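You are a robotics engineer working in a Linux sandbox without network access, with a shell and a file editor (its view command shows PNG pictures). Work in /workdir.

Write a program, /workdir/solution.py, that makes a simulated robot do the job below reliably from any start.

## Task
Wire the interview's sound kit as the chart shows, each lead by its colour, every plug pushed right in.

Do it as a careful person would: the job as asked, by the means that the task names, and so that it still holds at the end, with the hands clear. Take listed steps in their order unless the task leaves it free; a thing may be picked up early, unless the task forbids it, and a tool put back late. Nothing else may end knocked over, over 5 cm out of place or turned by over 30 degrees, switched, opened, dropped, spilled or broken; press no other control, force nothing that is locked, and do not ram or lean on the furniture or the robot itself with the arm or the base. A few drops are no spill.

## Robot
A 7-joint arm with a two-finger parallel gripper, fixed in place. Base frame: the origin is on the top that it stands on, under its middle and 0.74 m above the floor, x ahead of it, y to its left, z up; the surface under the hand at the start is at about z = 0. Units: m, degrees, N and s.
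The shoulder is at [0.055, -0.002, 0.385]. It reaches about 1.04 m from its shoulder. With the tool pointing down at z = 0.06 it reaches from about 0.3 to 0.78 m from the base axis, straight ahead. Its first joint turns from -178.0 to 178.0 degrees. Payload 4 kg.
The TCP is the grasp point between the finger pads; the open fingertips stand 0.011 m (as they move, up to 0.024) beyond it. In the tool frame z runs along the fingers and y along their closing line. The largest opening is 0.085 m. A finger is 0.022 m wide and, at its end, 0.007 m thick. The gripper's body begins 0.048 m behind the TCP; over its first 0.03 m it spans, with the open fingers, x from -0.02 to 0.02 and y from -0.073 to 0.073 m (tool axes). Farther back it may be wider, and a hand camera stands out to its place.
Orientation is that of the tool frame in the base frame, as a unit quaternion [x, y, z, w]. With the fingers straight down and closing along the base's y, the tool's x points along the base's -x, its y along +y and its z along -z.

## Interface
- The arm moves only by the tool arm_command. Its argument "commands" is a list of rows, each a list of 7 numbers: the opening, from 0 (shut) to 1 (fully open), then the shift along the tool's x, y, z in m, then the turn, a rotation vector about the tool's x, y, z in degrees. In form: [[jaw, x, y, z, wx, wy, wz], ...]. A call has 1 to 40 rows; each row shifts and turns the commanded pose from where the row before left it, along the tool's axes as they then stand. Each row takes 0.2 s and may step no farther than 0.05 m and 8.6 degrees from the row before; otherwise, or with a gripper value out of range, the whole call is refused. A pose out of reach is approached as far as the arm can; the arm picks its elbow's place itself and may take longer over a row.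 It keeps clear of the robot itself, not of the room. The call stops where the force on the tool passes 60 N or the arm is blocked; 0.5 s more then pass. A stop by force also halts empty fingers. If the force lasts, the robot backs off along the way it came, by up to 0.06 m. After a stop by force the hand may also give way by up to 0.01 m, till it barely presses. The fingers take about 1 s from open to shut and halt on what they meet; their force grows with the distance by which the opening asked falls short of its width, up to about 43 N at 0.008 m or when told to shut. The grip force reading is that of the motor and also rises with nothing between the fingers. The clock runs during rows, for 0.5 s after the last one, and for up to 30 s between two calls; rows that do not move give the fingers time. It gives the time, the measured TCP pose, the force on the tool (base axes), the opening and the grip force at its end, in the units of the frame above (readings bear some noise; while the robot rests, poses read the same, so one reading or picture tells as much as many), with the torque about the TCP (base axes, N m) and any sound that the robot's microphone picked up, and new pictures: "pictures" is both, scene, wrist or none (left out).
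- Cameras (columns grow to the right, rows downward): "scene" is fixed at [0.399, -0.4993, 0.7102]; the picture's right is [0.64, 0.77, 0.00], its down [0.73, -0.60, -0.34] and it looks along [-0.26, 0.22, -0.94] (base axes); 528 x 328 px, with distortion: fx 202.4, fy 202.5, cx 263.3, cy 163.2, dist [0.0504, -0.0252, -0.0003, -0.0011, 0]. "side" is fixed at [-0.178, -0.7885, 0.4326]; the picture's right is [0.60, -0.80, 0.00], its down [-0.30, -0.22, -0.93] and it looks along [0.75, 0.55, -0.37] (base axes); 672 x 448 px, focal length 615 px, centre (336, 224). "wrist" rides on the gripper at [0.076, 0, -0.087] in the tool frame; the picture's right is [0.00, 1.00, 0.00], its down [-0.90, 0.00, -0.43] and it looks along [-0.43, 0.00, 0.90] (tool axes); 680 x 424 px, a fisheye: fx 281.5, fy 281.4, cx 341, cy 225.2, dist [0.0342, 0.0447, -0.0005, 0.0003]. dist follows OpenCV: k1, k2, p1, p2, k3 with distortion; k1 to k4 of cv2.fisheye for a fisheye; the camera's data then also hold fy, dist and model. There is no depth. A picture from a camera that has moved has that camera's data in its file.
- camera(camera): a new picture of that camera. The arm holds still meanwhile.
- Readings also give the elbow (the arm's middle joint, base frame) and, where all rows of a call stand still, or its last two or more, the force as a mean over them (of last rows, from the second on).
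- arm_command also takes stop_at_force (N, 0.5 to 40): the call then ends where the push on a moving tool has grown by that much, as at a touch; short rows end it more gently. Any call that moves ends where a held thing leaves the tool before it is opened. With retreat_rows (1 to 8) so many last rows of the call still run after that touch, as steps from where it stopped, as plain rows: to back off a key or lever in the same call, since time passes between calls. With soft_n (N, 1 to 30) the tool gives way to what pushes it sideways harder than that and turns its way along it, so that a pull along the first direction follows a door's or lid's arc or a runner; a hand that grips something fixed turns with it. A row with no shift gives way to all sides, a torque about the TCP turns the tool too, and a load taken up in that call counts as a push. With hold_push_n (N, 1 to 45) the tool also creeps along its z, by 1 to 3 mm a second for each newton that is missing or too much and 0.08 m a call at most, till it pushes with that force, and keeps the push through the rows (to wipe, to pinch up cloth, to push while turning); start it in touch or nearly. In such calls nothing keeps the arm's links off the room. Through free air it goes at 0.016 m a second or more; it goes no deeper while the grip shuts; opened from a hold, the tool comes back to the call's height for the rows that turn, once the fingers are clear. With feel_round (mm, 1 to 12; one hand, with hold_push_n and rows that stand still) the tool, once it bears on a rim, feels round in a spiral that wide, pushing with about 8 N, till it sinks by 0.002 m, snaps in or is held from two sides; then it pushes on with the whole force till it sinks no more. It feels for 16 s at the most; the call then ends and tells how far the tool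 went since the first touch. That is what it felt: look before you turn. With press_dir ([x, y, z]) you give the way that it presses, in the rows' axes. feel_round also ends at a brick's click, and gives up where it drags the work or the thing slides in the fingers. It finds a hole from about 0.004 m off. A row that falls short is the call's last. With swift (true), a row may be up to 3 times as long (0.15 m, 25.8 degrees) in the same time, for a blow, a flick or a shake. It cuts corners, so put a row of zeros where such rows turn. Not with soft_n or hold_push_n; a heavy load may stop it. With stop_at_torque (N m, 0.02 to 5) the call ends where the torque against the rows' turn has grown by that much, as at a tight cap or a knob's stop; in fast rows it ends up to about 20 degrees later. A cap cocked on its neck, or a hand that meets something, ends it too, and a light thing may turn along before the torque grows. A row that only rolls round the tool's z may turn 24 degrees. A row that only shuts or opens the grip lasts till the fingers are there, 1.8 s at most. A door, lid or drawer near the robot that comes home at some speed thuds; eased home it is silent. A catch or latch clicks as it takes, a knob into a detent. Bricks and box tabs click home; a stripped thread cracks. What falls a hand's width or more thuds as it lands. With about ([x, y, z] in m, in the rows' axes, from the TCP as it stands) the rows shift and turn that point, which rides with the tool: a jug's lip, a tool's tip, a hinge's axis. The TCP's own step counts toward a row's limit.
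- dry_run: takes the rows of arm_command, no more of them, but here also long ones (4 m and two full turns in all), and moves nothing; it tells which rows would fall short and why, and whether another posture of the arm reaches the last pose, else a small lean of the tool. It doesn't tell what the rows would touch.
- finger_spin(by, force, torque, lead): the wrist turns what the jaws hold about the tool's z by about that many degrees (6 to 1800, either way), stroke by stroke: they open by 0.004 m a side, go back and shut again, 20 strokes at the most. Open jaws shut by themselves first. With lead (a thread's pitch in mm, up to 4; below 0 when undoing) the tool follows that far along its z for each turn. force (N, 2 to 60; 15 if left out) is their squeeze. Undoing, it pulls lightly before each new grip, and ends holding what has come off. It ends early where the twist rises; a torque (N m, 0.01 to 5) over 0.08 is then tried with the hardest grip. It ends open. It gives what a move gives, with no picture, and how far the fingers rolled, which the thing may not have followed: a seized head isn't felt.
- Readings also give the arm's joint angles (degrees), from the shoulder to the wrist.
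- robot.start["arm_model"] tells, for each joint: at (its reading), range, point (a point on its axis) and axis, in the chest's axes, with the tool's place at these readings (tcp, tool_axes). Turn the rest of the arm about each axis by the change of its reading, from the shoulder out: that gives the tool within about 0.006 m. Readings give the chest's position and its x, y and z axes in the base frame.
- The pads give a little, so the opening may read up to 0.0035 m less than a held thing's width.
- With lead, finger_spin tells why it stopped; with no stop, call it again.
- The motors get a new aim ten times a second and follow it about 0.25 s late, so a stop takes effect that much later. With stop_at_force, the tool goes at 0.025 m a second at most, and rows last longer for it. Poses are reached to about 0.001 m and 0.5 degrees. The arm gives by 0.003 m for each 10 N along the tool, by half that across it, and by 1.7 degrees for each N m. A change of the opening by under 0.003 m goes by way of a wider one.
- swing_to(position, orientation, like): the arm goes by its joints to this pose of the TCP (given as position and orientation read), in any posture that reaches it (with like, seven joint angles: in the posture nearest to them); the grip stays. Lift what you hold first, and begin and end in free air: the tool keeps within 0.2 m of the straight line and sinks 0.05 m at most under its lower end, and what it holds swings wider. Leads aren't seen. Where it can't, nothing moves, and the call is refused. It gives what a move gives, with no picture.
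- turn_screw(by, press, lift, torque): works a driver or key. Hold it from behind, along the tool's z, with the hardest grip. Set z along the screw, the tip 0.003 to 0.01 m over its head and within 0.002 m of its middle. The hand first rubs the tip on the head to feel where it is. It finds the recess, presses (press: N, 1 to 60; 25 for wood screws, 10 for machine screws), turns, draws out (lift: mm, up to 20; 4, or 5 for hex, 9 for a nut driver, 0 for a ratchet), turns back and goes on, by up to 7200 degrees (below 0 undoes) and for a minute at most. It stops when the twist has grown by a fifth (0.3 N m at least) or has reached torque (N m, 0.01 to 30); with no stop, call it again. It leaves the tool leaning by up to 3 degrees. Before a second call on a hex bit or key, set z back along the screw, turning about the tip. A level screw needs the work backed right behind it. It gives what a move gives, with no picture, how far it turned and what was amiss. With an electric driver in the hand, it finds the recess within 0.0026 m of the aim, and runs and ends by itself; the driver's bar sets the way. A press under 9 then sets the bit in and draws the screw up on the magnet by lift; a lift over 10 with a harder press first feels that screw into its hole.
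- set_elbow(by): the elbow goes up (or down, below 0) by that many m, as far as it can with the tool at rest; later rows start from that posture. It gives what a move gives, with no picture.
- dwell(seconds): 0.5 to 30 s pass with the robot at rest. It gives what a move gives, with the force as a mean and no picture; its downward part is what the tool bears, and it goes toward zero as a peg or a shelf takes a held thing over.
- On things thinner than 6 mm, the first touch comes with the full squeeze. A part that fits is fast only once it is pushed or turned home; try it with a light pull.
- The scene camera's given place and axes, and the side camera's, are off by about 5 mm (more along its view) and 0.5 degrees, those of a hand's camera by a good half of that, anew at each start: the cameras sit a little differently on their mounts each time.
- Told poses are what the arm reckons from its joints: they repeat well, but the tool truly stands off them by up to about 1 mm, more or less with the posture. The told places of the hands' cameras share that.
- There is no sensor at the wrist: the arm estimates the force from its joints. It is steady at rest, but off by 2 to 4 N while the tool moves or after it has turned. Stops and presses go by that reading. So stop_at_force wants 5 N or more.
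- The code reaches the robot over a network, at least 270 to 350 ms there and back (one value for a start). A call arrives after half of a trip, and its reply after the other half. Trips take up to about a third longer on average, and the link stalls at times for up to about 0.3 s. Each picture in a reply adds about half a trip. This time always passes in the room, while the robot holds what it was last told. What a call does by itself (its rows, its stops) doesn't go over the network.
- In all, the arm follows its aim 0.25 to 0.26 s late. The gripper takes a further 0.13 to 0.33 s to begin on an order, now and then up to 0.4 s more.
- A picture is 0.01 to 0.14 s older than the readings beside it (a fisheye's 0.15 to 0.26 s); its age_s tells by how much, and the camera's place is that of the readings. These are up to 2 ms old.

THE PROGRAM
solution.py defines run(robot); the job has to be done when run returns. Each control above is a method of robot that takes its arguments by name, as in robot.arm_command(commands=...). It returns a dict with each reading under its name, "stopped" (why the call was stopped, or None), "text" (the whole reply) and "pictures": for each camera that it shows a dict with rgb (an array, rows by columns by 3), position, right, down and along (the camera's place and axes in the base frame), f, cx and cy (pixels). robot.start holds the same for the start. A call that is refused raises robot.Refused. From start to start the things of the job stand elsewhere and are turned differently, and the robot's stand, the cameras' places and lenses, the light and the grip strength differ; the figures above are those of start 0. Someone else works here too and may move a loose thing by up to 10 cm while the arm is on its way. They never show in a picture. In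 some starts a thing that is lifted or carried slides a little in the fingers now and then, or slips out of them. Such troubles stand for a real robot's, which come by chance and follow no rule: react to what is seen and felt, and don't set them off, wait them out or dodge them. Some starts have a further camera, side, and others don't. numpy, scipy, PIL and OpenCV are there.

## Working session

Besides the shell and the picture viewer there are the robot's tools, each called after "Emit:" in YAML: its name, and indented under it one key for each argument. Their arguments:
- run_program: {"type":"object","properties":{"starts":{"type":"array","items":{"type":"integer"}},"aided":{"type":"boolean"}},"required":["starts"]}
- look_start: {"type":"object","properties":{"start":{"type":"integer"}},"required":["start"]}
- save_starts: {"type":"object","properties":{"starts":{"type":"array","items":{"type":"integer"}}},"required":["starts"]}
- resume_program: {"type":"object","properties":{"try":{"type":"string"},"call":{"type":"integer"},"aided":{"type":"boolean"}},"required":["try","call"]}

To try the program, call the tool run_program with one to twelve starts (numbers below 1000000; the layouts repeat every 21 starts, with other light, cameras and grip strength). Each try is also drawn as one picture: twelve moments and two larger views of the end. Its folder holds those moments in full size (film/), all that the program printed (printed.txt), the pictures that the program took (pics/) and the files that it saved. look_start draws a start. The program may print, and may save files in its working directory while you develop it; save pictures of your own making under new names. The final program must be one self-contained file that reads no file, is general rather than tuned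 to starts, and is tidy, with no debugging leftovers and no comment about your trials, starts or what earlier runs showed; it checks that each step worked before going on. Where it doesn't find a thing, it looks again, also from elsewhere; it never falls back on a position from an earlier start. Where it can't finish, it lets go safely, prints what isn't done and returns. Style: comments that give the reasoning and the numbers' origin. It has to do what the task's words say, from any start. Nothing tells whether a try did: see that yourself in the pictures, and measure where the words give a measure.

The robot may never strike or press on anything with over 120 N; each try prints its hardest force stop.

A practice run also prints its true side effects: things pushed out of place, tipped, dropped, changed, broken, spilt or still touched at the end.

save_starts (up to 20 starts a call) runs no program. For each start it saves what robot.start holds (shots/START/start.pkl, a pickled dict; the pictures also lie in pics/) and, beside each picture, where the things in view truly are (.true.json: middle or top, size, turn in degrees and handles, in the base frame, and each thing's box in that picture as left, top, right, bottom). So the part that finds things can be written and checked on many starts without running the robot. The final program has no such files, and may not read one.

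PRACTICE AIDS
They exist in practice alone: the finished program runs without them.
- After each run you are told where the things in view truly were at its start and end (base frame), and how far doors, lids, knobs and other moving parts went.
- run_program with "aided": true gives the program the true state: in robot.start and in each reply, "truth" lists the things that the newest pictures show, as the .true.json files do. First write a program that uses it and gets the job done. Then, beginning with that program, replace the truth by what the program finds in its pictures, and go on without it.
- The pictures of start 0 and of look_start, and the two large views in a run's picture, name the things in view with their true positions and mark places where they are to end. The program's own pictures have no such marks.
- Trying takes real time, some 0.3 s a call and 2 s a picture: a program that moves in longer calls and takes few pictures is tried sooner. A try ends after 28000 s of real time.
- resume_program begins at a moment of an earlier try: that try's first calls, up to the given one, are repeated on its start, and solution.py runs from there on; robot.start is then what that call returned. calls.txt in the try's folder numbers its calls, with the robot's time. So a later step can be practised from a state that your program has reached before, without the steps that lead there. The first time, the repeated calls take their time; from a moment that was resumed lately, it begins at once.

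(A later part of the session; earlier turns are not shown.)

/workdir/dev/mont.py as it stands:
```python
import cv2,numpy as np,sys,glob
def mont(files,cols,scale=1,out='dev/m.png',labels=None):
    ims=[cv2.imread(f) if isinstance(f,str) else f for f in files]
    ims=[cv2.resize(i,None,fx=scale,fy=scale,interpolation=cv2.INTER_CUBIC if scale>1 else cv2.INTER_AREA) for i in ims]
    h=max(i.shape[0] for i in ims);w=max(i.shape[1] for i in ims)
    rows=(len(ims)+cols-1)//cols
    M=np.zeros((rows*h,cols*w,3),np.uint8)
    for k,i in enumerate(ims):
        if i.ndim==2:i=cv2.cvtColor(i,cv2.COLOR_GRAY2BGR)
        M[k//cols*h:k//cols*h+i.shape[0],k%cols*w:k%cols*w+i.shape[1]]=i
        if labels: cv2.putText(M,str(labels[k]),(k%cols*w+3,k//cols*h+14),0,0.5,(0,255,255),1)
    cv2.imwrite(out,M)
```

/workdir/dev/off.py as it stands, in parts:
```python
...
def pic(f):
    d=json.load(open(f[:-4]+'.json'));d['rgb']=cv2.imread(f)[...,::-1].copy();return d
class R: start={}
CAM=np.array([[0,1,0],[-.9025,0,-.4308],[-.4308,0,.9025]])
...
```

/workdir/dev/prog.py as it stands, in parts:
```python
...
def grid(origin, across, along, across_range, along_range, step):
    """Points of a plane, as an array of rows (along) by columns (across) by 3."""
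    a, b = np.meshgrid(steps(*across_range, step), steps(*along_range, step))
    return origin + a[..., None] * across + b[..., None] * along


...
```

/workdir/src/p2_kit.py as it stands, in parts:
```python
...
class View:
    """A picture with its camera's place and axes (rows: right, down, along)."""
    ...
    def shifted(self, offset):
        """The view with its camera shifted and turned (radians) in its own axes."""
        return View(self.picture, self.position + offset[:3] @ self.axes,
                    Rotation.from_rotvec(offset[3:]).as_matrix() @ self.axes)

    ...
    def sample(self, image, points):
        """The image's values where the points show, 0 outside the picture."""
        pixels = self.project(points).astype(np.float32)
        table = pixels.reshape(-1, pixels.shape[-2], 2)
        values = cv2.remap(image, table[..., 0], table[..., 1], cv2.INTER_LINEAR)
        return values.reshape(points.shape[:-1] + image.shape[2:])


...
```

Emit:
run_program:
  starts: [0,14]
  aided: true

```text
start 0: the program ran to its end; ended at 633 s after 356 calls; force stops 0; side effects: none; picture: runs/006_start0/film.png
truly, at the start (base frame, m): red lead middle [0.236, -0.363, 0.003]; red plug middle [0.226, -0.244, 0.007], turned -10.0 degrees; red plug middle [0.285, -0.254, 0.007], turned -10.0 degrees; yellow lead middle [0.357, -0.326, 0.003]; yellow plug middle [0.364, -0.206, 0.007], turned -18.0 degrees; yellow plug middle [0.421, -0.225, 0.007], turned -18.0 degrees; black lead middle [0.54, -0.308, 0.002]; black plug middle [0.493, -0.208, 0.006], turned 9.0 degrees; black plug middle [0.553, -0.198, 0.006], turned 9.0 degrees; blue lead middle [0.644, -0.4, 0.002]; blue plug middle [0.6, -0.297, 0.006], turned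 7.0 degrees; blue plug middle [0.66, -0.29, 0.006], turned 7.0 degrees; green lead middle [0.894, -0.302, 0.002]; green plug middle [0.818, -0.22, 0.006], turned 27.0 degrees; green plug middle [0.871, -0.192, 0.006], turned 27.0 degrees
truly, at the end (base frame, m): red lead middle [0.179, -0.297, 0.013]; red plug middle [0.175, -0.157, 0.038], turned 0.0 degrees; red plug middle [0.294, -0.251, 0.007], turned -42.0 degrees; yellow lead middle [0.357, -0.326, 0.003]; yellow plug middle [0.364, -0.206, 0.007], turned -18.0 degrees; yellow plug middle [0.421, -0.225, 0.007], turned -18.0 degrees; black lead middle [0.488, -0.284, 0.002]; black plug middle [0.474, -0.171, 0.006], turned -11.0 degrees; black plug middle [0.55, -0.191, 0.006], turned -18.0 degrees; blue lead middle [0.444, -0.217, 0.033]; blue plug middle [0.507, -0.159, 0.038], turned 0.0 degrees; blue plug middle [0.554, -0.224, 0.008], turned -84.0 degrees; green lead middle [0.894, -0.302, 0.002]; green plug middle [0.818, -0.22, 0.006], turned 27.0 degrees; green plug middle [0.871, -0.192, 0.006], turned 27.0 degrees; wiring chart middle [0.456, 0.119, 0.133], turned -2.0 degrees

start 14: the program crashed; ended at 580 s after 340 calls; force stops 0; side effects: snd red lead a is still touched; picture: runs/006_start14/film.png
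truly, at the start (base frame, m): red lead middle [0.347, -0.131, 0.003]; red plug middle [0.254, -0.056, 0.007], turned 37.0 degrees; red plug middle [0.302, -0.02, 0.007], turned 37.0 degrees; yellow lead middle [0.508, 0.057, 0.003]; yellow plug middle [0.403, 0.113, 0.007], turned 49.0 degrees; yellow plug middle [0.442, 0.159, 0.007], turned 46.0 degrees; black lead middle [0.564, 0.118, 0.002]; black plug middle [0.484, 0.195, 0.006], turned 29.0 degrees; black plug middle [0.536, 0.224, 0.006], turned 30.0 degrees; blue lead middle [0.685, 0.084, 0.002]; blue plug middle [0.612, 0.169, 0.006], turned 24.0 degrees; blue plug middle [0.667, 0.194, 0.006], turned 24.0 degrees; green lead middle [0.839, 0.167, -0.001]; green plug middle [0.75, 0.235, 0.006], turned 38.0 degrees; green plug middle [0.798, 0.271, 0.006], turned 38.0 degrees; wiring chart middle [0.278, 0.436, 0.133], turned 48.0 degrees
truly, at the end (base frame, m): red lead middle [0.326, -0.081, 0.013]; red plug middle [0.232, 0.015, 0.038], turned 45.0 degrees; red plug middle [0.294, 0.009, 0.007], turned 49.0 degrees; yellow lead middle [0.508, 0.057, 0.003]; yellow plug middle [0.403, 0.113, 0.007], turned 49.0 degrees; yellow plug middle [0.442, 0.159, 0.007], turned 46.0 degrees; black lead middle [0.539, 0.133, 0.01]; black plug middle [0.438, 0.21, 0.036], turned 43.0 degrees; black plug middle [0.535, 0.232, 0.006], turned 32.0 degrees; blue lead middle [0.56, 0.14, 0.012]; blue plug middle [0.47, 0.247, 0.038], turned 45.0 degrees; blue plug middle [0.67, 0.213, 0.006], turned -37.0 degrees; green lead middle [0.839, 0.167, -0.001]; green plug middle [0.75, 0.235, 0.006], turned 38.0 degrees; green plug middle [0.798, 0.271, 0.006], turned 38.0 degrees; wiring chart middle [0.278, 0.436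, 0.133], turned 48.0 degrees
Traceback (most recent call last):
  File "solution.py", line 689, in run
    arm.command([np.r_[0.001*Y@arm.axes,0,0,0]]+[np.zeros(6)]*4);f=np.array(arm.reply['mean force'])@turn(UP,arm.yaw)
                                                                            ~~~~~~~~~^^^^^^^^^^^^^^
KeyError: 'mean force'
```

```bash
cd /workdir; grep -v "cmd\|cand" runs/006_start0/log.txt | cut -c1-230; tail -3 runs/006_start14/log.txt
```

```text
rough 0.3091 [ 0.43  -0.144  0.   ] -6
   swing [np.float64(-35.28367966521584), 35, 0, 90, 0, 55, np.float64(-56.394366591535146)] [-37.8, 22.0, 2.6, 83.8, -0.8, 74.3, -55.8] None
row 7.9718 [ 0.0084 -0.0007  0.    ] 5.9419
calib 7 46 0.0223 [-1.8759 -0.4875  0.7697  2.332   0.6643  0.9606 -2.394   1.6098 -0.3541]
KIT [ 0.4364 -0.146   0.    ] -0.014 [ 0.0023  0.0007  0.001  -0.0024  0.0016 -0.0004]
PLUG blue [ 163.6889 -139.0788    6.    ] 6.8157 hover [ 163.3485 -138.4991    6.    ] 6.9918 0.0151 centre [ 164.9309 -151.4024    6.    ] [(array([ 163.7, -150.9,    6. ]), np.float64(7.0), 90), (array([ 223.7, -143.9,    6. ]),
shoulder in tool [-16.864    1.0296  25.7361]
PRE [ 0.4386 -4.5658 -0.3221] [(array([ 72.6, -31. ,  38. ]), np.float64(0.0), 90), (array([ 231.7, -133.9,    6. ]), np.float64(-44.0), 90)]
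POKE blue 0 0 False [-0.4 -4.   0.8] [-0.1  0.8  0.1] [ 1.8906 -2.3595 -0.71  ]
POKE blue -1 0 True [-1.4 -4.1  0.1] [-1.7  3.9  0.1] [-3.5397 -1.0409 -1.89  ]
POKE blue -2 0 False [-2.  -4.1  0.3] [-2.1  3.7  0.3] [ 0.2008 -3.39    0.49  ]
POKE blue -3 0 False [-2.7 -4.3  0.1] [-2.9 -0.3 -0.5] [ 0.2306 -2.4399 -2.23  ]
POKE blue 1 0 False [ 0.9 -4.6  0.6] [0.7 0.6 0.3] [ 0.0403 -1.27   -0.02  ]
POKE blue 2 0 False [ 1.8 -4.6 -0.3] [1.8 0.5 0.9] [-0.83    0.1898  0.82  ]
POKE blue 3 0 False [ 2.3 -4.   0.3] [3.4 0.4 0.7] [ 0.3799  0.3101 -1.97  ]
POKE blue 0 -1 False [ 0.6 -3.6 -1. ] [ 0.2  0.4 -1.6] [ 0.3904 -1.6999  0.16  ]
POKE blue 0 -2 False [ 0.4 -4.7 -2.1] [ 0.   0.9 -0.8] [-0.3993 -2.7701 -1.56  ]
POKE blue 0 -3 False [-0.7 -3.1 -3.1] [ 0.2  0.6 -2. ] [-0.7999 -0.4602  0.99  ]
POKE blue 0 1 False [-0.2 -4.2  1.3] [-1.1  1.7  0.6] [-1.7999 -0.4204  1.29  ]
POKE blue 0 2 False [ 0.5 -3.5  2. ] [0.4 0.4 2.2] [ 0.4805 -1.9399  2.32  ]
POKE blue 0 3 False [-0.1 -3.9  3.1] [-0.3  0.6  2.6] [ 2.0803 -1.2595  0.73  ]
centre poke failed
PUSH blue [-1.2 11.2 -1.8] [-7.9081 -7.9019 -1.79  ] None
PUSH blue [-1.2 11.2 -1.7] [-8.7976 -9.9721 -1.19  ] None
PUSH blue [-1.1 11.2 -1.7] [ -8.5972 -11.2621  -1.81  ] None
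PUSH blue [-1.1 11.2 -1.7] [ -9.6872 -11.6524  -1.66  ] None
PUSH blue [-1.1 11.2 -1.7] [ -9.4268 -13.1223  -1.63  ] None
PUSH blue [-1.1 11.2 -1.6] [-10.3366 -13.8825  -3.77  ] None
PUSH blue [-1.2 11.2 -1.6] [-10.6663 -14.9626  -4.04  ] None
PUSH blue [-1.4 15.  -1.4] [ -8.7266 -13.8321  -2.18  ] snap
PUSH blue [-1.4 15.1 -1.4] [ -8.6464 -14.9021  -2.17  ] None
PUSH blue [-1.4 15.1 -1.3] [ -8.6456 -18.0121  -1.44  ] None
PUSH blue [-1.4 15.1 -1.3] [ -9.0456 -18.0922  -1.11  ] None
PUSH blue [-1.4 15.2 -1.3] [ -9.0455 -18.6022  -1.86  ] None
PUSH blue [-1.3 15.2 -1.3] [-10.0052 -19.5124  -2.18  ] None
PUSH blue [-1.3 15.2 -1.3] [ -9.325  -20.3723  -2.64  ] None
PUSH blue [-1.3 15.1 -1.2] [ -8.7347 -21.7921  -2.85  ] None
PUSH blue [-1.3 15.2 -1.2] [ -9.8647 -21.7824  -3.16  ] None
T [(array([ 70.6, -12. ,  38. ]), np.float64(0.0), 91), (array([ 230.7, -131.9,    6. ]), np.float64(-60.0), 90)]
PULL blue [-1.3 15.2 -1.2] [ -9.7048 -21.2724  -3.29  ] None
PULL blue [-1.3 15.3 -1.2] [ -9.4951 -19.9823  -3.36  ] None
PULL blue [-1.3 15.2 -1.2] [ -8.4756 -18.1621  -3.2   ] None
PULL blue [-1.4 15.3 -1.2] [ -7.9459 -16.6019  -3.11  ] None
PULL blue [-1.3 15.2 -1.2] [ -8.2465 -14.142   -2.51  ] None
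PULL blue [-1.3 15.2 -1.2] [ -8.4666 -14.0921  -2.52  ] None
PULL blue [-1.4 15.3 -1.2] [ -8.847  -12.4522  -3.24  ] None
PULL blue [-1.3 15.2 -1.1] [ -9.1272 -11.2922  -2.93  ] None
PULL blue [-1.4 15.2 -1.2] [ -8.4775 -10.3121  -2.28  ] None
PULL blue [-1.3 15.2 -1.2] [-9.7776 -9.9724 -1.5   ] None
PULL blue [-1.3 15.2 -1.2] [-9.5679 -8.7923 -1.85  ] None
PULL blue [-1.4 15.2 -1.2] [-9.998  -8.1724 -2.29  ] None
PULL blue [-1.4 15.2 -1.2] [-10.9385  -6.1927  -1.86  ] None
PULL blue [-1.4 15.1 -1.2] [-10.8384  -6.4326  -2.05  ] None
PULL blue [-1.3 15.2 -1.1] [-10.9788  -4.7227  -1.62  ] None
PULL blue [-1.3 15.1 -1.2] [-10.639   -4.1626  -1.36  ] None
PULL blue [-1.3 15.2 -1.2] [-9.2793 -2.8023 -2.07  ] None
PULL blue [-1.3 15.1 -1.2] [-8.2499 -0.222  -1.49  ] None
PULL blue [-1.3 15.1 -1.2] [-8.06  -0.132 -1.5  ] None
PULL blue [-1.3 15.1 -1.3] [-8.4605  1.9279  0.14  ] None
PULL blue [-1.3 15.1 -1.2] [-8.5307  2.7379  0.64  ] None
PULL blue [-1.2 15.1 -1.3] [-7.961   3.9681  0.54  ] None
PULL blue [-1.2 15.  -1.2] [-9.0311  4.6878  0.44  ] None
PULL blue [-1.2 15.  -1.2] [-8.7316  6.4579 -0.81  ] None
T [(array([ 71.6, -12. ,  37. ]), np.float64(1.0), 93), (array([ 230.7, -131.9,    6. ]), np.float64(-60.0), 90)]
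AGAIN [-1.4224 14.9639 -1.0913] None
T [(array([ 70.6, -12. ,  38. ]), np.float64(0.0), 91), (array([ 230.7, -131.9,    6. ]), np.float64(-60.0), 90)]
PLUG black [ 56.3842 -43.6912   6.    ] 6.8202 hover [ 56.1632 -44.4727   6.    ] 6.4959 0.0566 centre [ 57.8602 -59.3764   6.    ] [(array([ 56.6, -58. ,   6. ]), np.float64(7.0), 90), (array([115.6, -48.9,   6. ]), np.float64(11
shoulder in tool [-15.7402   0.8325  24.7987]
PRE [ 0.939  -6.7001  0.636 ] [(array([ 25.6, -29. ,  39. ]), np.float64(0.0), 90), (array([115.6, -46.9,   6. ]), np.float64(-5.0), 90)]
POKE black 0 0 False [ 0.7 -5.2  0.4] [ 3.9 -6.6  2.4] [ 4.1208 -3.449  -2.89  ]
POKE black -1 0 False [ 0.3 -5.   0.2] [ 2.8 -3.9  2. ] [ 4.2609 -3.539  -3.39  ]
POKE black -2 0 False [-1.  -4.5  0.1] [ 1.2 -5.1  2.2] [ 2.521  -3.9494  0.08  ]
POKE black -3 0 False [-1.5 -4.5 -0.6] [ 1.2 -5.5  2.1] [ 3.7609 -3.5391 -1.09  ]
POKE black 1 0 False [-0.1 -4.  -0.3] [ 3.6 -4.2  2.2] [ 2.0408 -3.2895 -0.66  ]
POKE black 2 0 False [ 1.4 -4.2 -0.1] [ 4.4 -4.1  1.5] [-2.0389 -4.4505 -1.62  ]
POKE black 3 0 False [ 3.3 -4.  -0.1] [ 5.4 -3.8  1.8] [ 0.1908 -3.16   -2.03  ]
POKE black 0 -1 False [ 1.2 -4.5 -1.2] [ 3.3 -4.7  1. ] [ 1.0108 -3.2098 -3.52  ]
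POKE black 0 -2 False [ 0.7 -4.5 -1.9] [ 3.1 -4.  -0.2] [ 2.9008 -3.2393 -3.48  ]
POKE black 0 -3 False [ 0.3 -4.2 -2.9] [ 3.5 -3.9 -0.8] [ 1.81   -0.1796 -1.32  ]
POKE black 0 1 False [ 0.3 -5.   0.2] [ 2.8 -5.2  2.2] [ 4.3312 -4.9089 -2.23  ]
POKE black 0 2 False [ 0.6 -5.1  1.6] [ 3.8 -4.   4.3] [ 4.1211 -4.699  -1.88  ]
POKE black 0 3 False [ 0.5 -4.7  2.7] [ 3.1 -4.9  5.1] [ 2.931  -4.0493 -3.45  ]
centre poke failed
PUSH black [ 5.5 -1.2  2.4] [-0.9079 -8.7102 -0.95  ] None
PUSH black [ 5.5 -1.2  2.5] [-1.7376 -9.9204 -1.56  ] None
PUSH black [ 5.6 -1.1  2.5] [ -2.0669 -12.5805  -1.01  ] None
PUSH black [ 5.6 -1.1  2.5] [ -2.4968 -13.0206  -0.96  ] None
PUSH black [ 5.6 -1.1  2.5] [ -1.4562 -15.4504   0.07  ] None
PUSH black [ 5.7 -1.   2.6] [ -1.4258 -17.2703  -1.12  ] None
PUSH black [ 5.7 -1.   2.6] [ -2.9655 -18.4707   0.46  ] None
PUSH black [ 5.8 -1.   2.6] [ -1.4754 -19.0004  -1.88  ] None
PUSH black [ 6.1 -1.2  2.8] [ -1.405  -20.3703  -0.03  ] None
PUSH black [ 6.2 -1.1  2.8] [ -2.6148 -21.3606   0.07  ] None
PUSH black [ 6.2 -1.   2.9] [ -3.1545 -22.5208  -1.57  ] None
PUSH black [ 6.2 -0.9  3. ] [ -1.6541 -24.0304  -1.76  ] None
PUSH black [ 6.4 -0.9  3.1] [ -3.1839 -25.0808  -2.17  ] None
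PUSH black [ 6.1 -0.3  3.5] [ -2.8534 -26.9307  -1.18  ] None
PUSH black [6.2 0.2 3.9] [ -2.4934 -27.0306  -0.06  ] None
PUSH black [6.5 0.6 3.6] [ -1.833  -28.5504   0.33  ] None
T [(array([ 30.6, -23. ,  42. ]), np.float64(-1.0), 85), (array([116.6, -44.9,   6. ]), np.float64(-12.0), 90)]
PULL black [6.6 0.9 3.6] [ -2.3032 -27.6906   0.15  ] None
T [(array([ 30.6, -23. ,  42. ]), np.float64(-1.0), 85), (array([116.6, -44.9,   6. ]), np.float64(-12.0), 90)]
AGAIN [7.8866 4.6364 3.0877] None
T [(array([ 37.6, -25. ,   6. ]), np.float64(-11.0), 90), (array([115.6, -44.9,   6. ]), np.float64(-12.0), 90)]
PLUG red [-208.0167  -93.4373    7.    ] -9.3292 hover [-208.0935  -93.0681    7.    ] -9.9205 0.0118 centre [-208.9549  -97.9934    7.    ] [(array([-210.3,  -98. ,    7. ]), np.float64(-10.0), 90), (array([-151.3, -108. ,    7. 
shoulder in tool [-16.942   -0.4661  23.6737]
PRE [-0.7816 -3.7118 -0.1969] [(array([-260.4,  -39. ,   38. ]), np.float64(0.0), 90), (array([-145.3, -106. ,    7. ]), np.float64(-29.0), 90)]
POKE red 0 0 True [ 0.5 -4.   0. ] [-0.   2.8 -0.2] [-1.169  -3.9103  0.91  ]
POKE red -1 0 True [-0.2 -4.7  0.3] [-1.7  5.4  0. ] [ 0.38   -0.1499 -0.24  ]
POKE red -2 0 False [-1.2 -4.3 -0.3] [-2.   4.1  0.3] [ 1.4705 -2.1796 -0.79  ]
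POKE red -3 0 True [-2.5 -4.  -0.8] [-2.   4.2  0.4] [ 2.2711 -4.4494 -1.12  ]
POKE red 1 0 True [ 1.2 -4.2 -0.1] [ 0.6  2.1 -0.1] [-0.3891 -3.6101 -0.74  ]
POKE red 2 0 False [ 1.3 -4.3 -0. ] [ 2.6  1.3 -0.7] [-0.4696 -1.6701 -2.36  ]
POKE red 3 0 False [ 3.2 -3.7 -0.5] [ 4.   1.1 -0.2] [ 1.3002 -0.6697 -0.12  ]
POKE red 0 -1 False [ 0.3 -4.3 -0.4] [ 0.2  2.  -1.2] [-2.4292 -3.1906 -0.05  ]
POKE red 0 -2 False [ 0.2 -4.3 -1.6] [-0.1  2.6 -1.1] [-0.8795 -2.0702  0.32  ]
POKE red 0 -3 False [ 0.3 -3.3 -3.4] [ 0.   1.5 -2.7] [ 1.04   -0.1297  1.18  ]
POKE red 0 1 False [ 0.5 -4.1  0.9] [-0.5  3.2  0.2] [ 1.2202 -1.0197 -2.1   ]
POKE red 0 2 True [ 0.8 -3.8  2.4] [-0.4  2.5  1.4] [ 1.2805 -1.9897 -0.04  ]
POKE red 0 3 False [ 0.  -4.1  3.3] [0.3 1.5 2.8] [ 0.8307 -2.6898 -0.44  ]
centre poke failed
PUSH red [-1.6 24.4 -0.9] [-2.1105  1.8895  0.74  ] None
PUSH red [-1.6 24.3 -0.9] [-2.2998 -0.8206 -0.05  ] None
PUSH red [-1.7 24.4 -0.8] [-3.6194 -2.5109  0.35  ] None
PUSH red [-1.6 24.4 -0.7] [-4.289 -3.951  0.56 ] None
PUSH red [-1.6 24.4 -0.7] [-4.439  -4.0111 -0.12  ] None
PUSH red [-1.6 24.4 -0.7] [-5.9086 -5.8914 -0.73  ] None
PUSH red [-1.7 24.4 -0.8] [-5.0079 -8.5912 -0.23  ] None
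PUSH red [-1.6 24.7 -0.7] [-6.6876 -9.6516 -0.98  ] None
PUSH red [-1.5 25.9 -0.6] [-5.3779 -8.8013  0.32  ] None
PUSH red [-1.5 26.4 -0.7] [-5.8376 -9.8614  3.3   ] None
PUSH red [-1.4 28.  -0.5] [-6.7578 -9.0917  1.19  ] None
PUSH red [-1.5 28.4 -0.6] [ -6.0175 -10.2115   3.55  ] None
PUSH red [-1.5 29.9 -0.6] [ -7.1574 -10.6917   0.15  ] None
PUSH red [-1.6 30.2 -0.7] [-5.6676 -9.9414  2.91  ] snap
PUSH red [-1.5 31.4 -0.4] [ -8.6075 -10.3021   0.78  ] None
PUSH red [-1.5 31.4 -0.5] [ -7.6273 -11.2219   2.88  ] None
T [(array([-261.4,   -4. ,   38. ]), np.float64(0.0), 91), (array([-143.3, -105. ,    7. ]), np.float64(-38.0), 90)]
PULL red [-1.6 31.5 -0.5] [ -7.6273 -10.8819   2.88  ] None
PULL red [-1.6 31.4 -0.5] [-6.9579 -8.4617  3.53  ] None
PULL red [-1.4 31.5 -0.5] [-6.2484 -6.4715  3.86  ] None
PULL red [-1.5 31.5 -0.5] [-6.9485 -6.1217  4.13  ] None
PULL red [-1.5 31.5 -0.5] [-6.1692 -3.4715  1.9   ] None
PULL red [-1.5 31.4 -0.6] [-2.9595 -2.0107  1.29  ] None
PULL red [-1.5 31.5 -0.5] [-1.6697 -1.1204  1.51  ] None
PULL red [-1.6 31.4 -0.6] [-2.7097 -1.3307  2.05  ] None
PULL red [-1.6 31.4 -0.6] [-0.4103  1.4199  1.54  ] None
PULL red [-1.7 31.4 -0.5] [0.129 4.27  1.33 ] None
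PULL red [-1.7 31.4 -0.4] [0.5584 6.7401 2.07  ] None
PULL red [-1.7 31.4 -0.4] [0.6184 6.6602 2.07  ] None
PULL red [-1.6 31.4 -0.6] [1.448  8.0304 2.5   ] None
PULL red [-1.6 31.5 -0.6] [ 2.1475 10.0705  2.14  ] None
PULL red [-1.7 31.4 -0.6] [ 3.7873 10.8809  1.46  ] None
PULL red [-1.6 31.4 -0.6] [ 1.7171 11.7904  1.73  ] None
PULL red [-1.7 31.4 -0.6] [ 3.0369 12.7107  0.33  ] None
PULL red [-1.7 31.2 -0.5] [ 4.4063 14.9911  0.61  ] None
PULL red [-2.  30.8 -0.5] [ 4.1957 17.441   0.33  ] None
PULL red [-2.  30.7 -0.5] [ 4.3158 17.3511  0.72  ] None
PULL red [-2.  30.6 -0.4] [ 4.1249 20.841   0.43  ] None
PULL red [-1.9 28.6 -0.2] [ 4.6855 18.4211  0.62  ] None
PULL red [-1.8 26.6 -0.2] [ 1.7161 15.9104  0.09  ] None
PULL red [-1.9 26.5 -0.2] [ 1.8858 17.3605 -0.06  ] None
T [(array([-261.4,   -9. ,   37. ]), np.float64(0.0), 92), (array([-142.3, -105. ,    7. ]), np.float64(-41.0), 90)]
AGAIN [-1.7334 24.0921  0.2769] None
T [(array([-261.4,  -11. ,   38. ]), np.float64(0.0), 90), (array([-142.3, -105. ,    7. ]), np.float64(-42.0), 90)]
   cmd 5  t 578.8 [-257.5448  -23.8017   58.3   ] [3.7, -9.3, -1.6] 0.014  
PUSH red [ 2.3 27.6  0.4] [ -3.5912 -10.2767  -1.98  ] None
   cmd 5  t 579.8 [-257.5448  -23.8017   58.3   ] [3.6, -9.3, -1.8] 0.014  
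```

View /workdir/runs/006_start0/film.png

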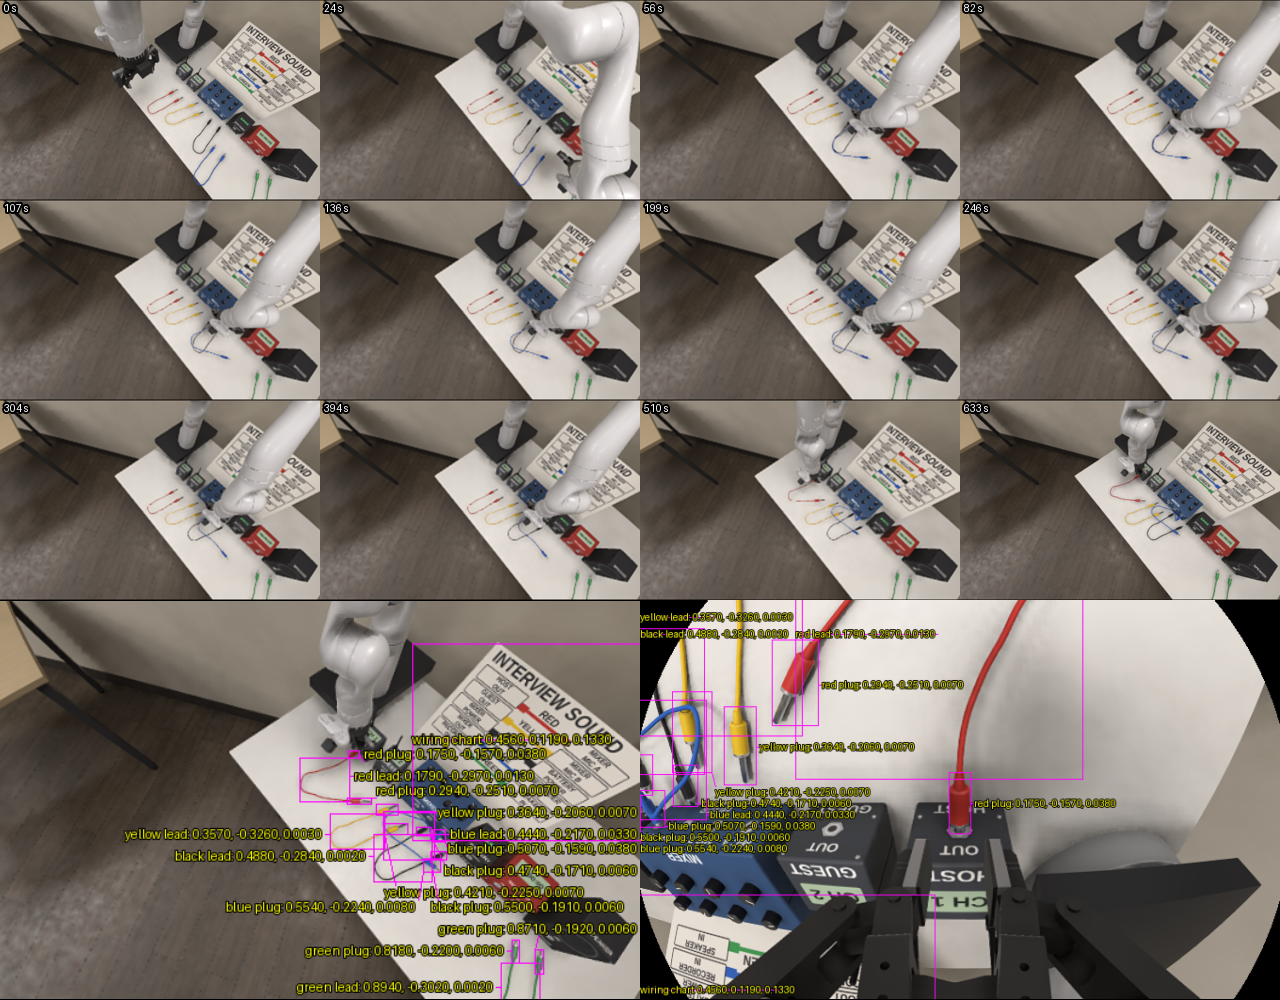

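```bash
cd /workdir && grep "KIT\|PLUG\|shoulder\|PRE\|POKE\|snap\|AGAIN" runs/006_start14/log.txt | grep -v cmd | cut -c1-150; python3 - <<'EOF'
import sys;sys.path.insert(0,'dev')
from mont import mont
import glob,cv2
fs=sorted(glob.glob('runs/006_start0/pics/*wrist.png'))
print(len(fs))
sel=[fs[i] for i in (10,14,21,22,23,24,25,26,37)]
mont([cv2.imread(f)[60:400,100:580] for f in sel],3,1,'dev/m1.png',labels=[f[-13:] for f in sel])
EOF
```

```text
KIT [0.4107 0.2028 0.    ] 45.074 [ 0.0002  0.0025  0.0058 -0.0001 -0.0034  0.0027]
PLUG blue [ 121.9748 -155.5927    6.    ] -20.2981 hover [ 122.1092 -154.772     6.    ] -20.6257 0.0203 centre [ 117.5298 -166.9387    6.    ] [(arra
shoulder in tool [-16.2208  -0.661   24.2557]
PRE [ 0.0789 -4.9131  0.3804] [(array([ 71.7, -30.5,  38. ]), np.float64(-0.1), 90), (array([ 189.6, -179.9,    6. ]), np.float64(-69.1), 90)]
POKE blue 0 0 True [-0.4 -4.2  0.2] [2.  3.9 0.1] [ 2.3221 -3.291  -1.09  ]
POKE blue -1 0 False [-0.9 -4.4 -0. ] [-0.9  0.7 -0. ] [ 0.5892 -3.6636  1.24  ]
POKE blue -2 0 False [-2.3 -3.9  0.1] [-1.5  0.5 -0.5] [-0.6521 -1.2437 -0.29  ]
POKE blue -3 0 False [-3.3 -4.1  0.3] [-2.8  0.3  0.3] [ 0.1602 -1.8458 -0.71  ]
POKE blue 1 0 True [ 0.6 -4.6 -0.6] [2.  4.1 0.3] [ 0.4826 -4.1089 -0.3   ]
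POKE blue 2 0 True [ 1.9 -3.8  0. ] [2.  3.7 0.2] [-1.6152 -2.3172  1.65  ]
POKE blue 3 0 True [ 3.1 -4.2  0.5] [2.1 3.4 0.3] [-1.8276 -2.5008  0.47  ]
POKE blue 0 -1 False [ 0.4 -4.5 -1.1] [-0.3  0.5 -1.7] [ 0.7334 -1.5566 -0.23  ]
POKE blue 0 -2 False [ 0.1 -4.5 -2.4] [ 0.4  0.8 -1.4] [ 1.0719 -2.2783 -0.71  ]
POKE blue 0 -3 False [-0.6 -4.1 -2.4] [-0.2  0.4 -2.9] [-1.3593 -1.2428  0.78  ]
POKE blue 0 1 False [-0.1 -5.2  0.5] [1.1 1.7 0.8] [ 1.0932 -2.1439 -0.32  ]
POKE blue 0 2 False [-0.4 -3.2  1.8] [-0.2  0.6  2.5] [-0.4983 -2.5874 -0.23  ]
POKE blue 0 3 False [-0.4 -4.6  3.8] [-0.2  0.6  2.8] [-0.362 -1.039  1.1  ]
PUSH blue [ 1.8 13.9  0.4] [ -0.3682 -11.3557  -2.4   ] snap
AGAIN [ 1.9348 14.121   0.8379] snap
PLUG black [ 49.1353 -43.2256   6.    ] -15.1649 hover [ 48.9182 -43.4493   6.    ] -15.4061 0.0298 centre [ 44.9334 -57.9103   6.    ] [(array([ 46.3
shoulder in tool [-16.7166   0.3688  24.9745]
PRE [ 0.0247 -3.5018  0.3565] [(array([ 23.7, -27.6,  39. ]), np.float64(-0.1), 90), (array([106.3, -70.9,   6. ]), np.float64(-11.1), 90)]
POKE black 0 0 False [ 0.7 -4.2  0.2] [1.8 2.3 0.1] [ 1.5207  0.3162 -0.8   ]
POKE black -1 0 False [-1.1 -3.5 -0.3] [1.9 2.2 0.2] [ 1.4965 -1.9536 -1.05  ]
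POKE black -2 0 False [-2.2 -3.9 -0. ] [-1.9  1.3 -0. ] [ 0.6193 -2.2777  1.56  ]
POKE black -3 0 False [-3.2 -3.8  0.8] [-2.6  1.1  0.5] [ 0.2098 -1.8246  0.34  ]
POKE black 1 0 False [ 1.5 -4.8  0.8] [2.  3.2 0.1] [ 0.3655 -1.7258 -0.15  ]
POKE black 2 0 True [ 2.2 -4.1  0.2] [ 1.9  3.2 -0.2] [-0.9671 -4.1848 -0.09  ]
POKE black 3 0 False [ 3.4 -4.7  0.7] [ 2.1  1.6 -0.2] [-1.8668  0.0024  1.27  ]
POKE black 0 -1 False [-0.1 -4.4 -1.1] [ 1.7  3.3 -0.2] [-1.1388 -0.246  -0.37  ]
POKE black 0 -2 False [ 0.5 -3.1 -2. ] [ 1.9  2.8 -0.1] [ 0.5713 -1.125   0.04  ]
POKE black 0 -3 False [ 0.5 -4.4 -2.9] [ 0.5  1.4 -3.2] [ 0.0902 -1.3507 -0.92  ]
POKE black 0 1 False [ 0.8 -4.4  1.6] [0.2 2.  0.6] [ 0.3871 -1.3652  0.05  ]
POKE black 0 2 False [-0.  -4.3  2.8] [0.5 1.7 1.9] [ 1.0153 -2.2499  0.    ]
POKE black 0 3 False [ 0.6 -4.5  3. ] [0.2 1.3 3.4] [ 0.6054 -2.108   0.86  ]
PUSH black [ 1.9  9.4 -2.9] [  9.2205 -11.0852  -2.48  ] snap
AGAIN [ 1.7861 10.3229 -2.7919] None
PLUG red [-294.5576  -68.4902    7.    ] -7.6495 hover [-294.6515  -68.6161    7.    ] -8.3858 0.0177 centre [-295.3807  -73.5626    7.    ] [(array([
shoulder in tool [-17.0355   0.2204  23.7652]
PRE [ 0.4533 -4.0924  0.0884] [(array([-259.9,  -36.5,   38. ]), np.float64(-0.1), 90), (array([-229.5,  -71.1,    7. ]), np.float64(-0.1), 90)]
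POKE red 0 0 True [-0.  -3.6 -0.1] [ 1.4  2.6 -0. ] [ 3.0165 -2.2171 -0.05  ]
POKE red -1 0 False [-0.6 -4.2  0. ] [ 0.   1.1 -0.6] [-0.3347 -1.7885  0.39  ]
POKE red -2 0 False [-1.5 -3.8 -0.7] [-1.   0.4  0. ] [-0.7821 -3.2941 -1.42  ]
POKE red -3 0 False [-3.4 -4.  -0.1] [-1.4  0.2 -0.1] [ 0.2947 -1.754  -0.3   ]
POKE red 1 0 True [ 1.4 -4.4 -0.2] [1.7 4.5 0.3] [ 3.1874 -1.2698 -1.6   ]
POKE red 2 0 True [ 2.9 -4.   0. ] [ 2.   4.8 -0.2] [-0.4963 -1.06   -0.02  ]
POKE red 3 0 True [ 3.7 -4.1 -0.1] [ 1.9  4.8 -0.1] [-0.0589 -1.7818  1.37  ]
POKE red 0 -1 False [-0.2 -4.  -0.8] [ 1.4  1.8 -0.7] [-0.3549 -1.0743  0.92  ]
POKE red 0 -2 False [-0.2 -3.9 -2. ] [ 0.6  0.5 -2. ] [ 0.7204 -0.6798  0.37  ]
POKE red 0 -3 False [ 0.1 -3.9 -2.5] [ 0.5 -0.1 -3.4] [-0.2505 -2.3543  0.6   ]
POKE red 0 1 False [ 0.5 -3.9  1.1] [1.6 4.1 0.3] [ 1.767  -0.6245 -0.58  ]
POKE red 0 2 False [ 0.8 -4.   1.4] [1.2 1.7 1.5] [ 0.1821 -1.3296 -1.28  ]
POKE red 0 3 False [-0.2 -4.2  2.9] [1.  1.2 1.8] [ 0.4028 -0.1632 -0.08  ]
44
```

View /workdir/dev/m1.png

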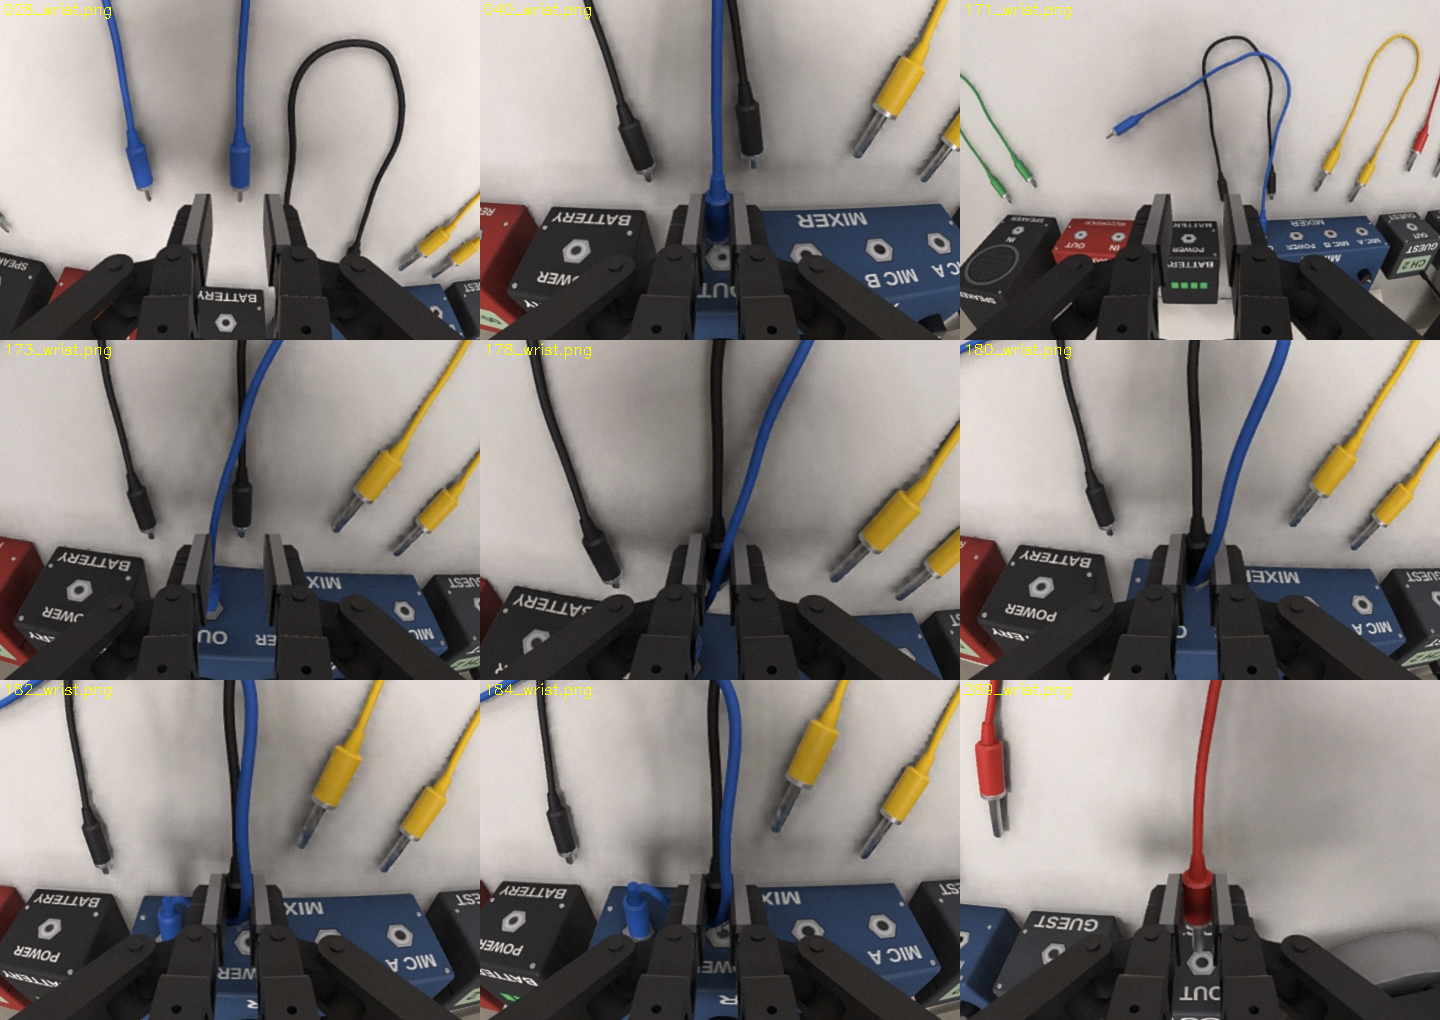

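```bash
cd /workdir
cat > dev/t.py <<'EOF'
import sys;sys.path.insert(0,'dev')
from off import *
import re
ims=[]
for d,o,yaw,off in (('runs/006_start0',[.4364,-.146,0],-.014,[.002332,.000664,.00096,-.002394,.00161,-.000354]),('runs/006_start14',[.4107,.2028,0],45.074,[.0002,.0025,.0058,-.0001,-.0034,.0027])):
    for f in sorted(glob.glob(d+'/pics/*wrist.png'))[8:14]:
        p=pic(f);ax=np.array([p['right'],p['down'],p['along']]);v=View(p,np.array(p['position']),ax)
        A=ax.T@CAM;pos=v.position-A@[.0748,-.0008,-.0866]
        if 'tool' in p: print(p['tool'])
        v=v.shifted(np.array(off))
        g=grid(pos+A@[.011,0,0],A[:,1],A[:,2],(-.06,.06),(-.02,.035),.0002)
        im=v.sample(v.rgb,g);ims.append(im[::-1,:,::-1].copy())
        gr=cv2.GaussianBlur(im.max(2).astype(np.float32),(0,0),1)[150:230]
        e=cv2.Sobel(gr,-1,1,0)
        m=cv2.matchTemplate(e,-e[:,::-1][:,50:-50].copy(),cv2.TM_CCORR_NORMED)[0]
        print(f,(m.argmax()-50)*.1,m.max())
mont(ims,3,.8,'dev/m1.png')
EOF
sed -i 's/^class R: start={}/class R: start=dict(position=[0,0,0],orientation=[0,1,0,0])/' dev/off.py; python3 dev/t.py; cat runs/006_start14/pics/004_wrist.json | head -c 900
```

```text
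runs/006_start0/pics/023_wrist.png -1.0 0.30618274
runs/006_start0/pics/025_wrist.png 4.5 0.012327189
runs/006_start0/pics/028_wrist.png 3.9000000000000004 0.2690524
runs/006_start0/pics/033_wrist.png -0.30000000000000004 0.34517607
runs/006_start0/pics/035_wrist.png -0.4 0.30117998
runs/006_start0/pics/038_wrist.png -0.30000000000000004 0.58066374
runs/006_start14/pics/023_wrist.png 0.5 0.20089753
runs/006_start14/pics/025_wrist.png -5.0 0.008140405
runs/006_start14/pics/028_wrist.png 0.0 0.31490567
runs/006_start14/pics/033_wrist.png 0.0 0.32180882
runs/006_start14/pics/035_wrist.png 0.0 0.31388962
runs/006_start14/pics/037_wrist.png 0.0 0.7756745cat: runs/006_start14/pics/004_wrist.json: No such file or directory
```

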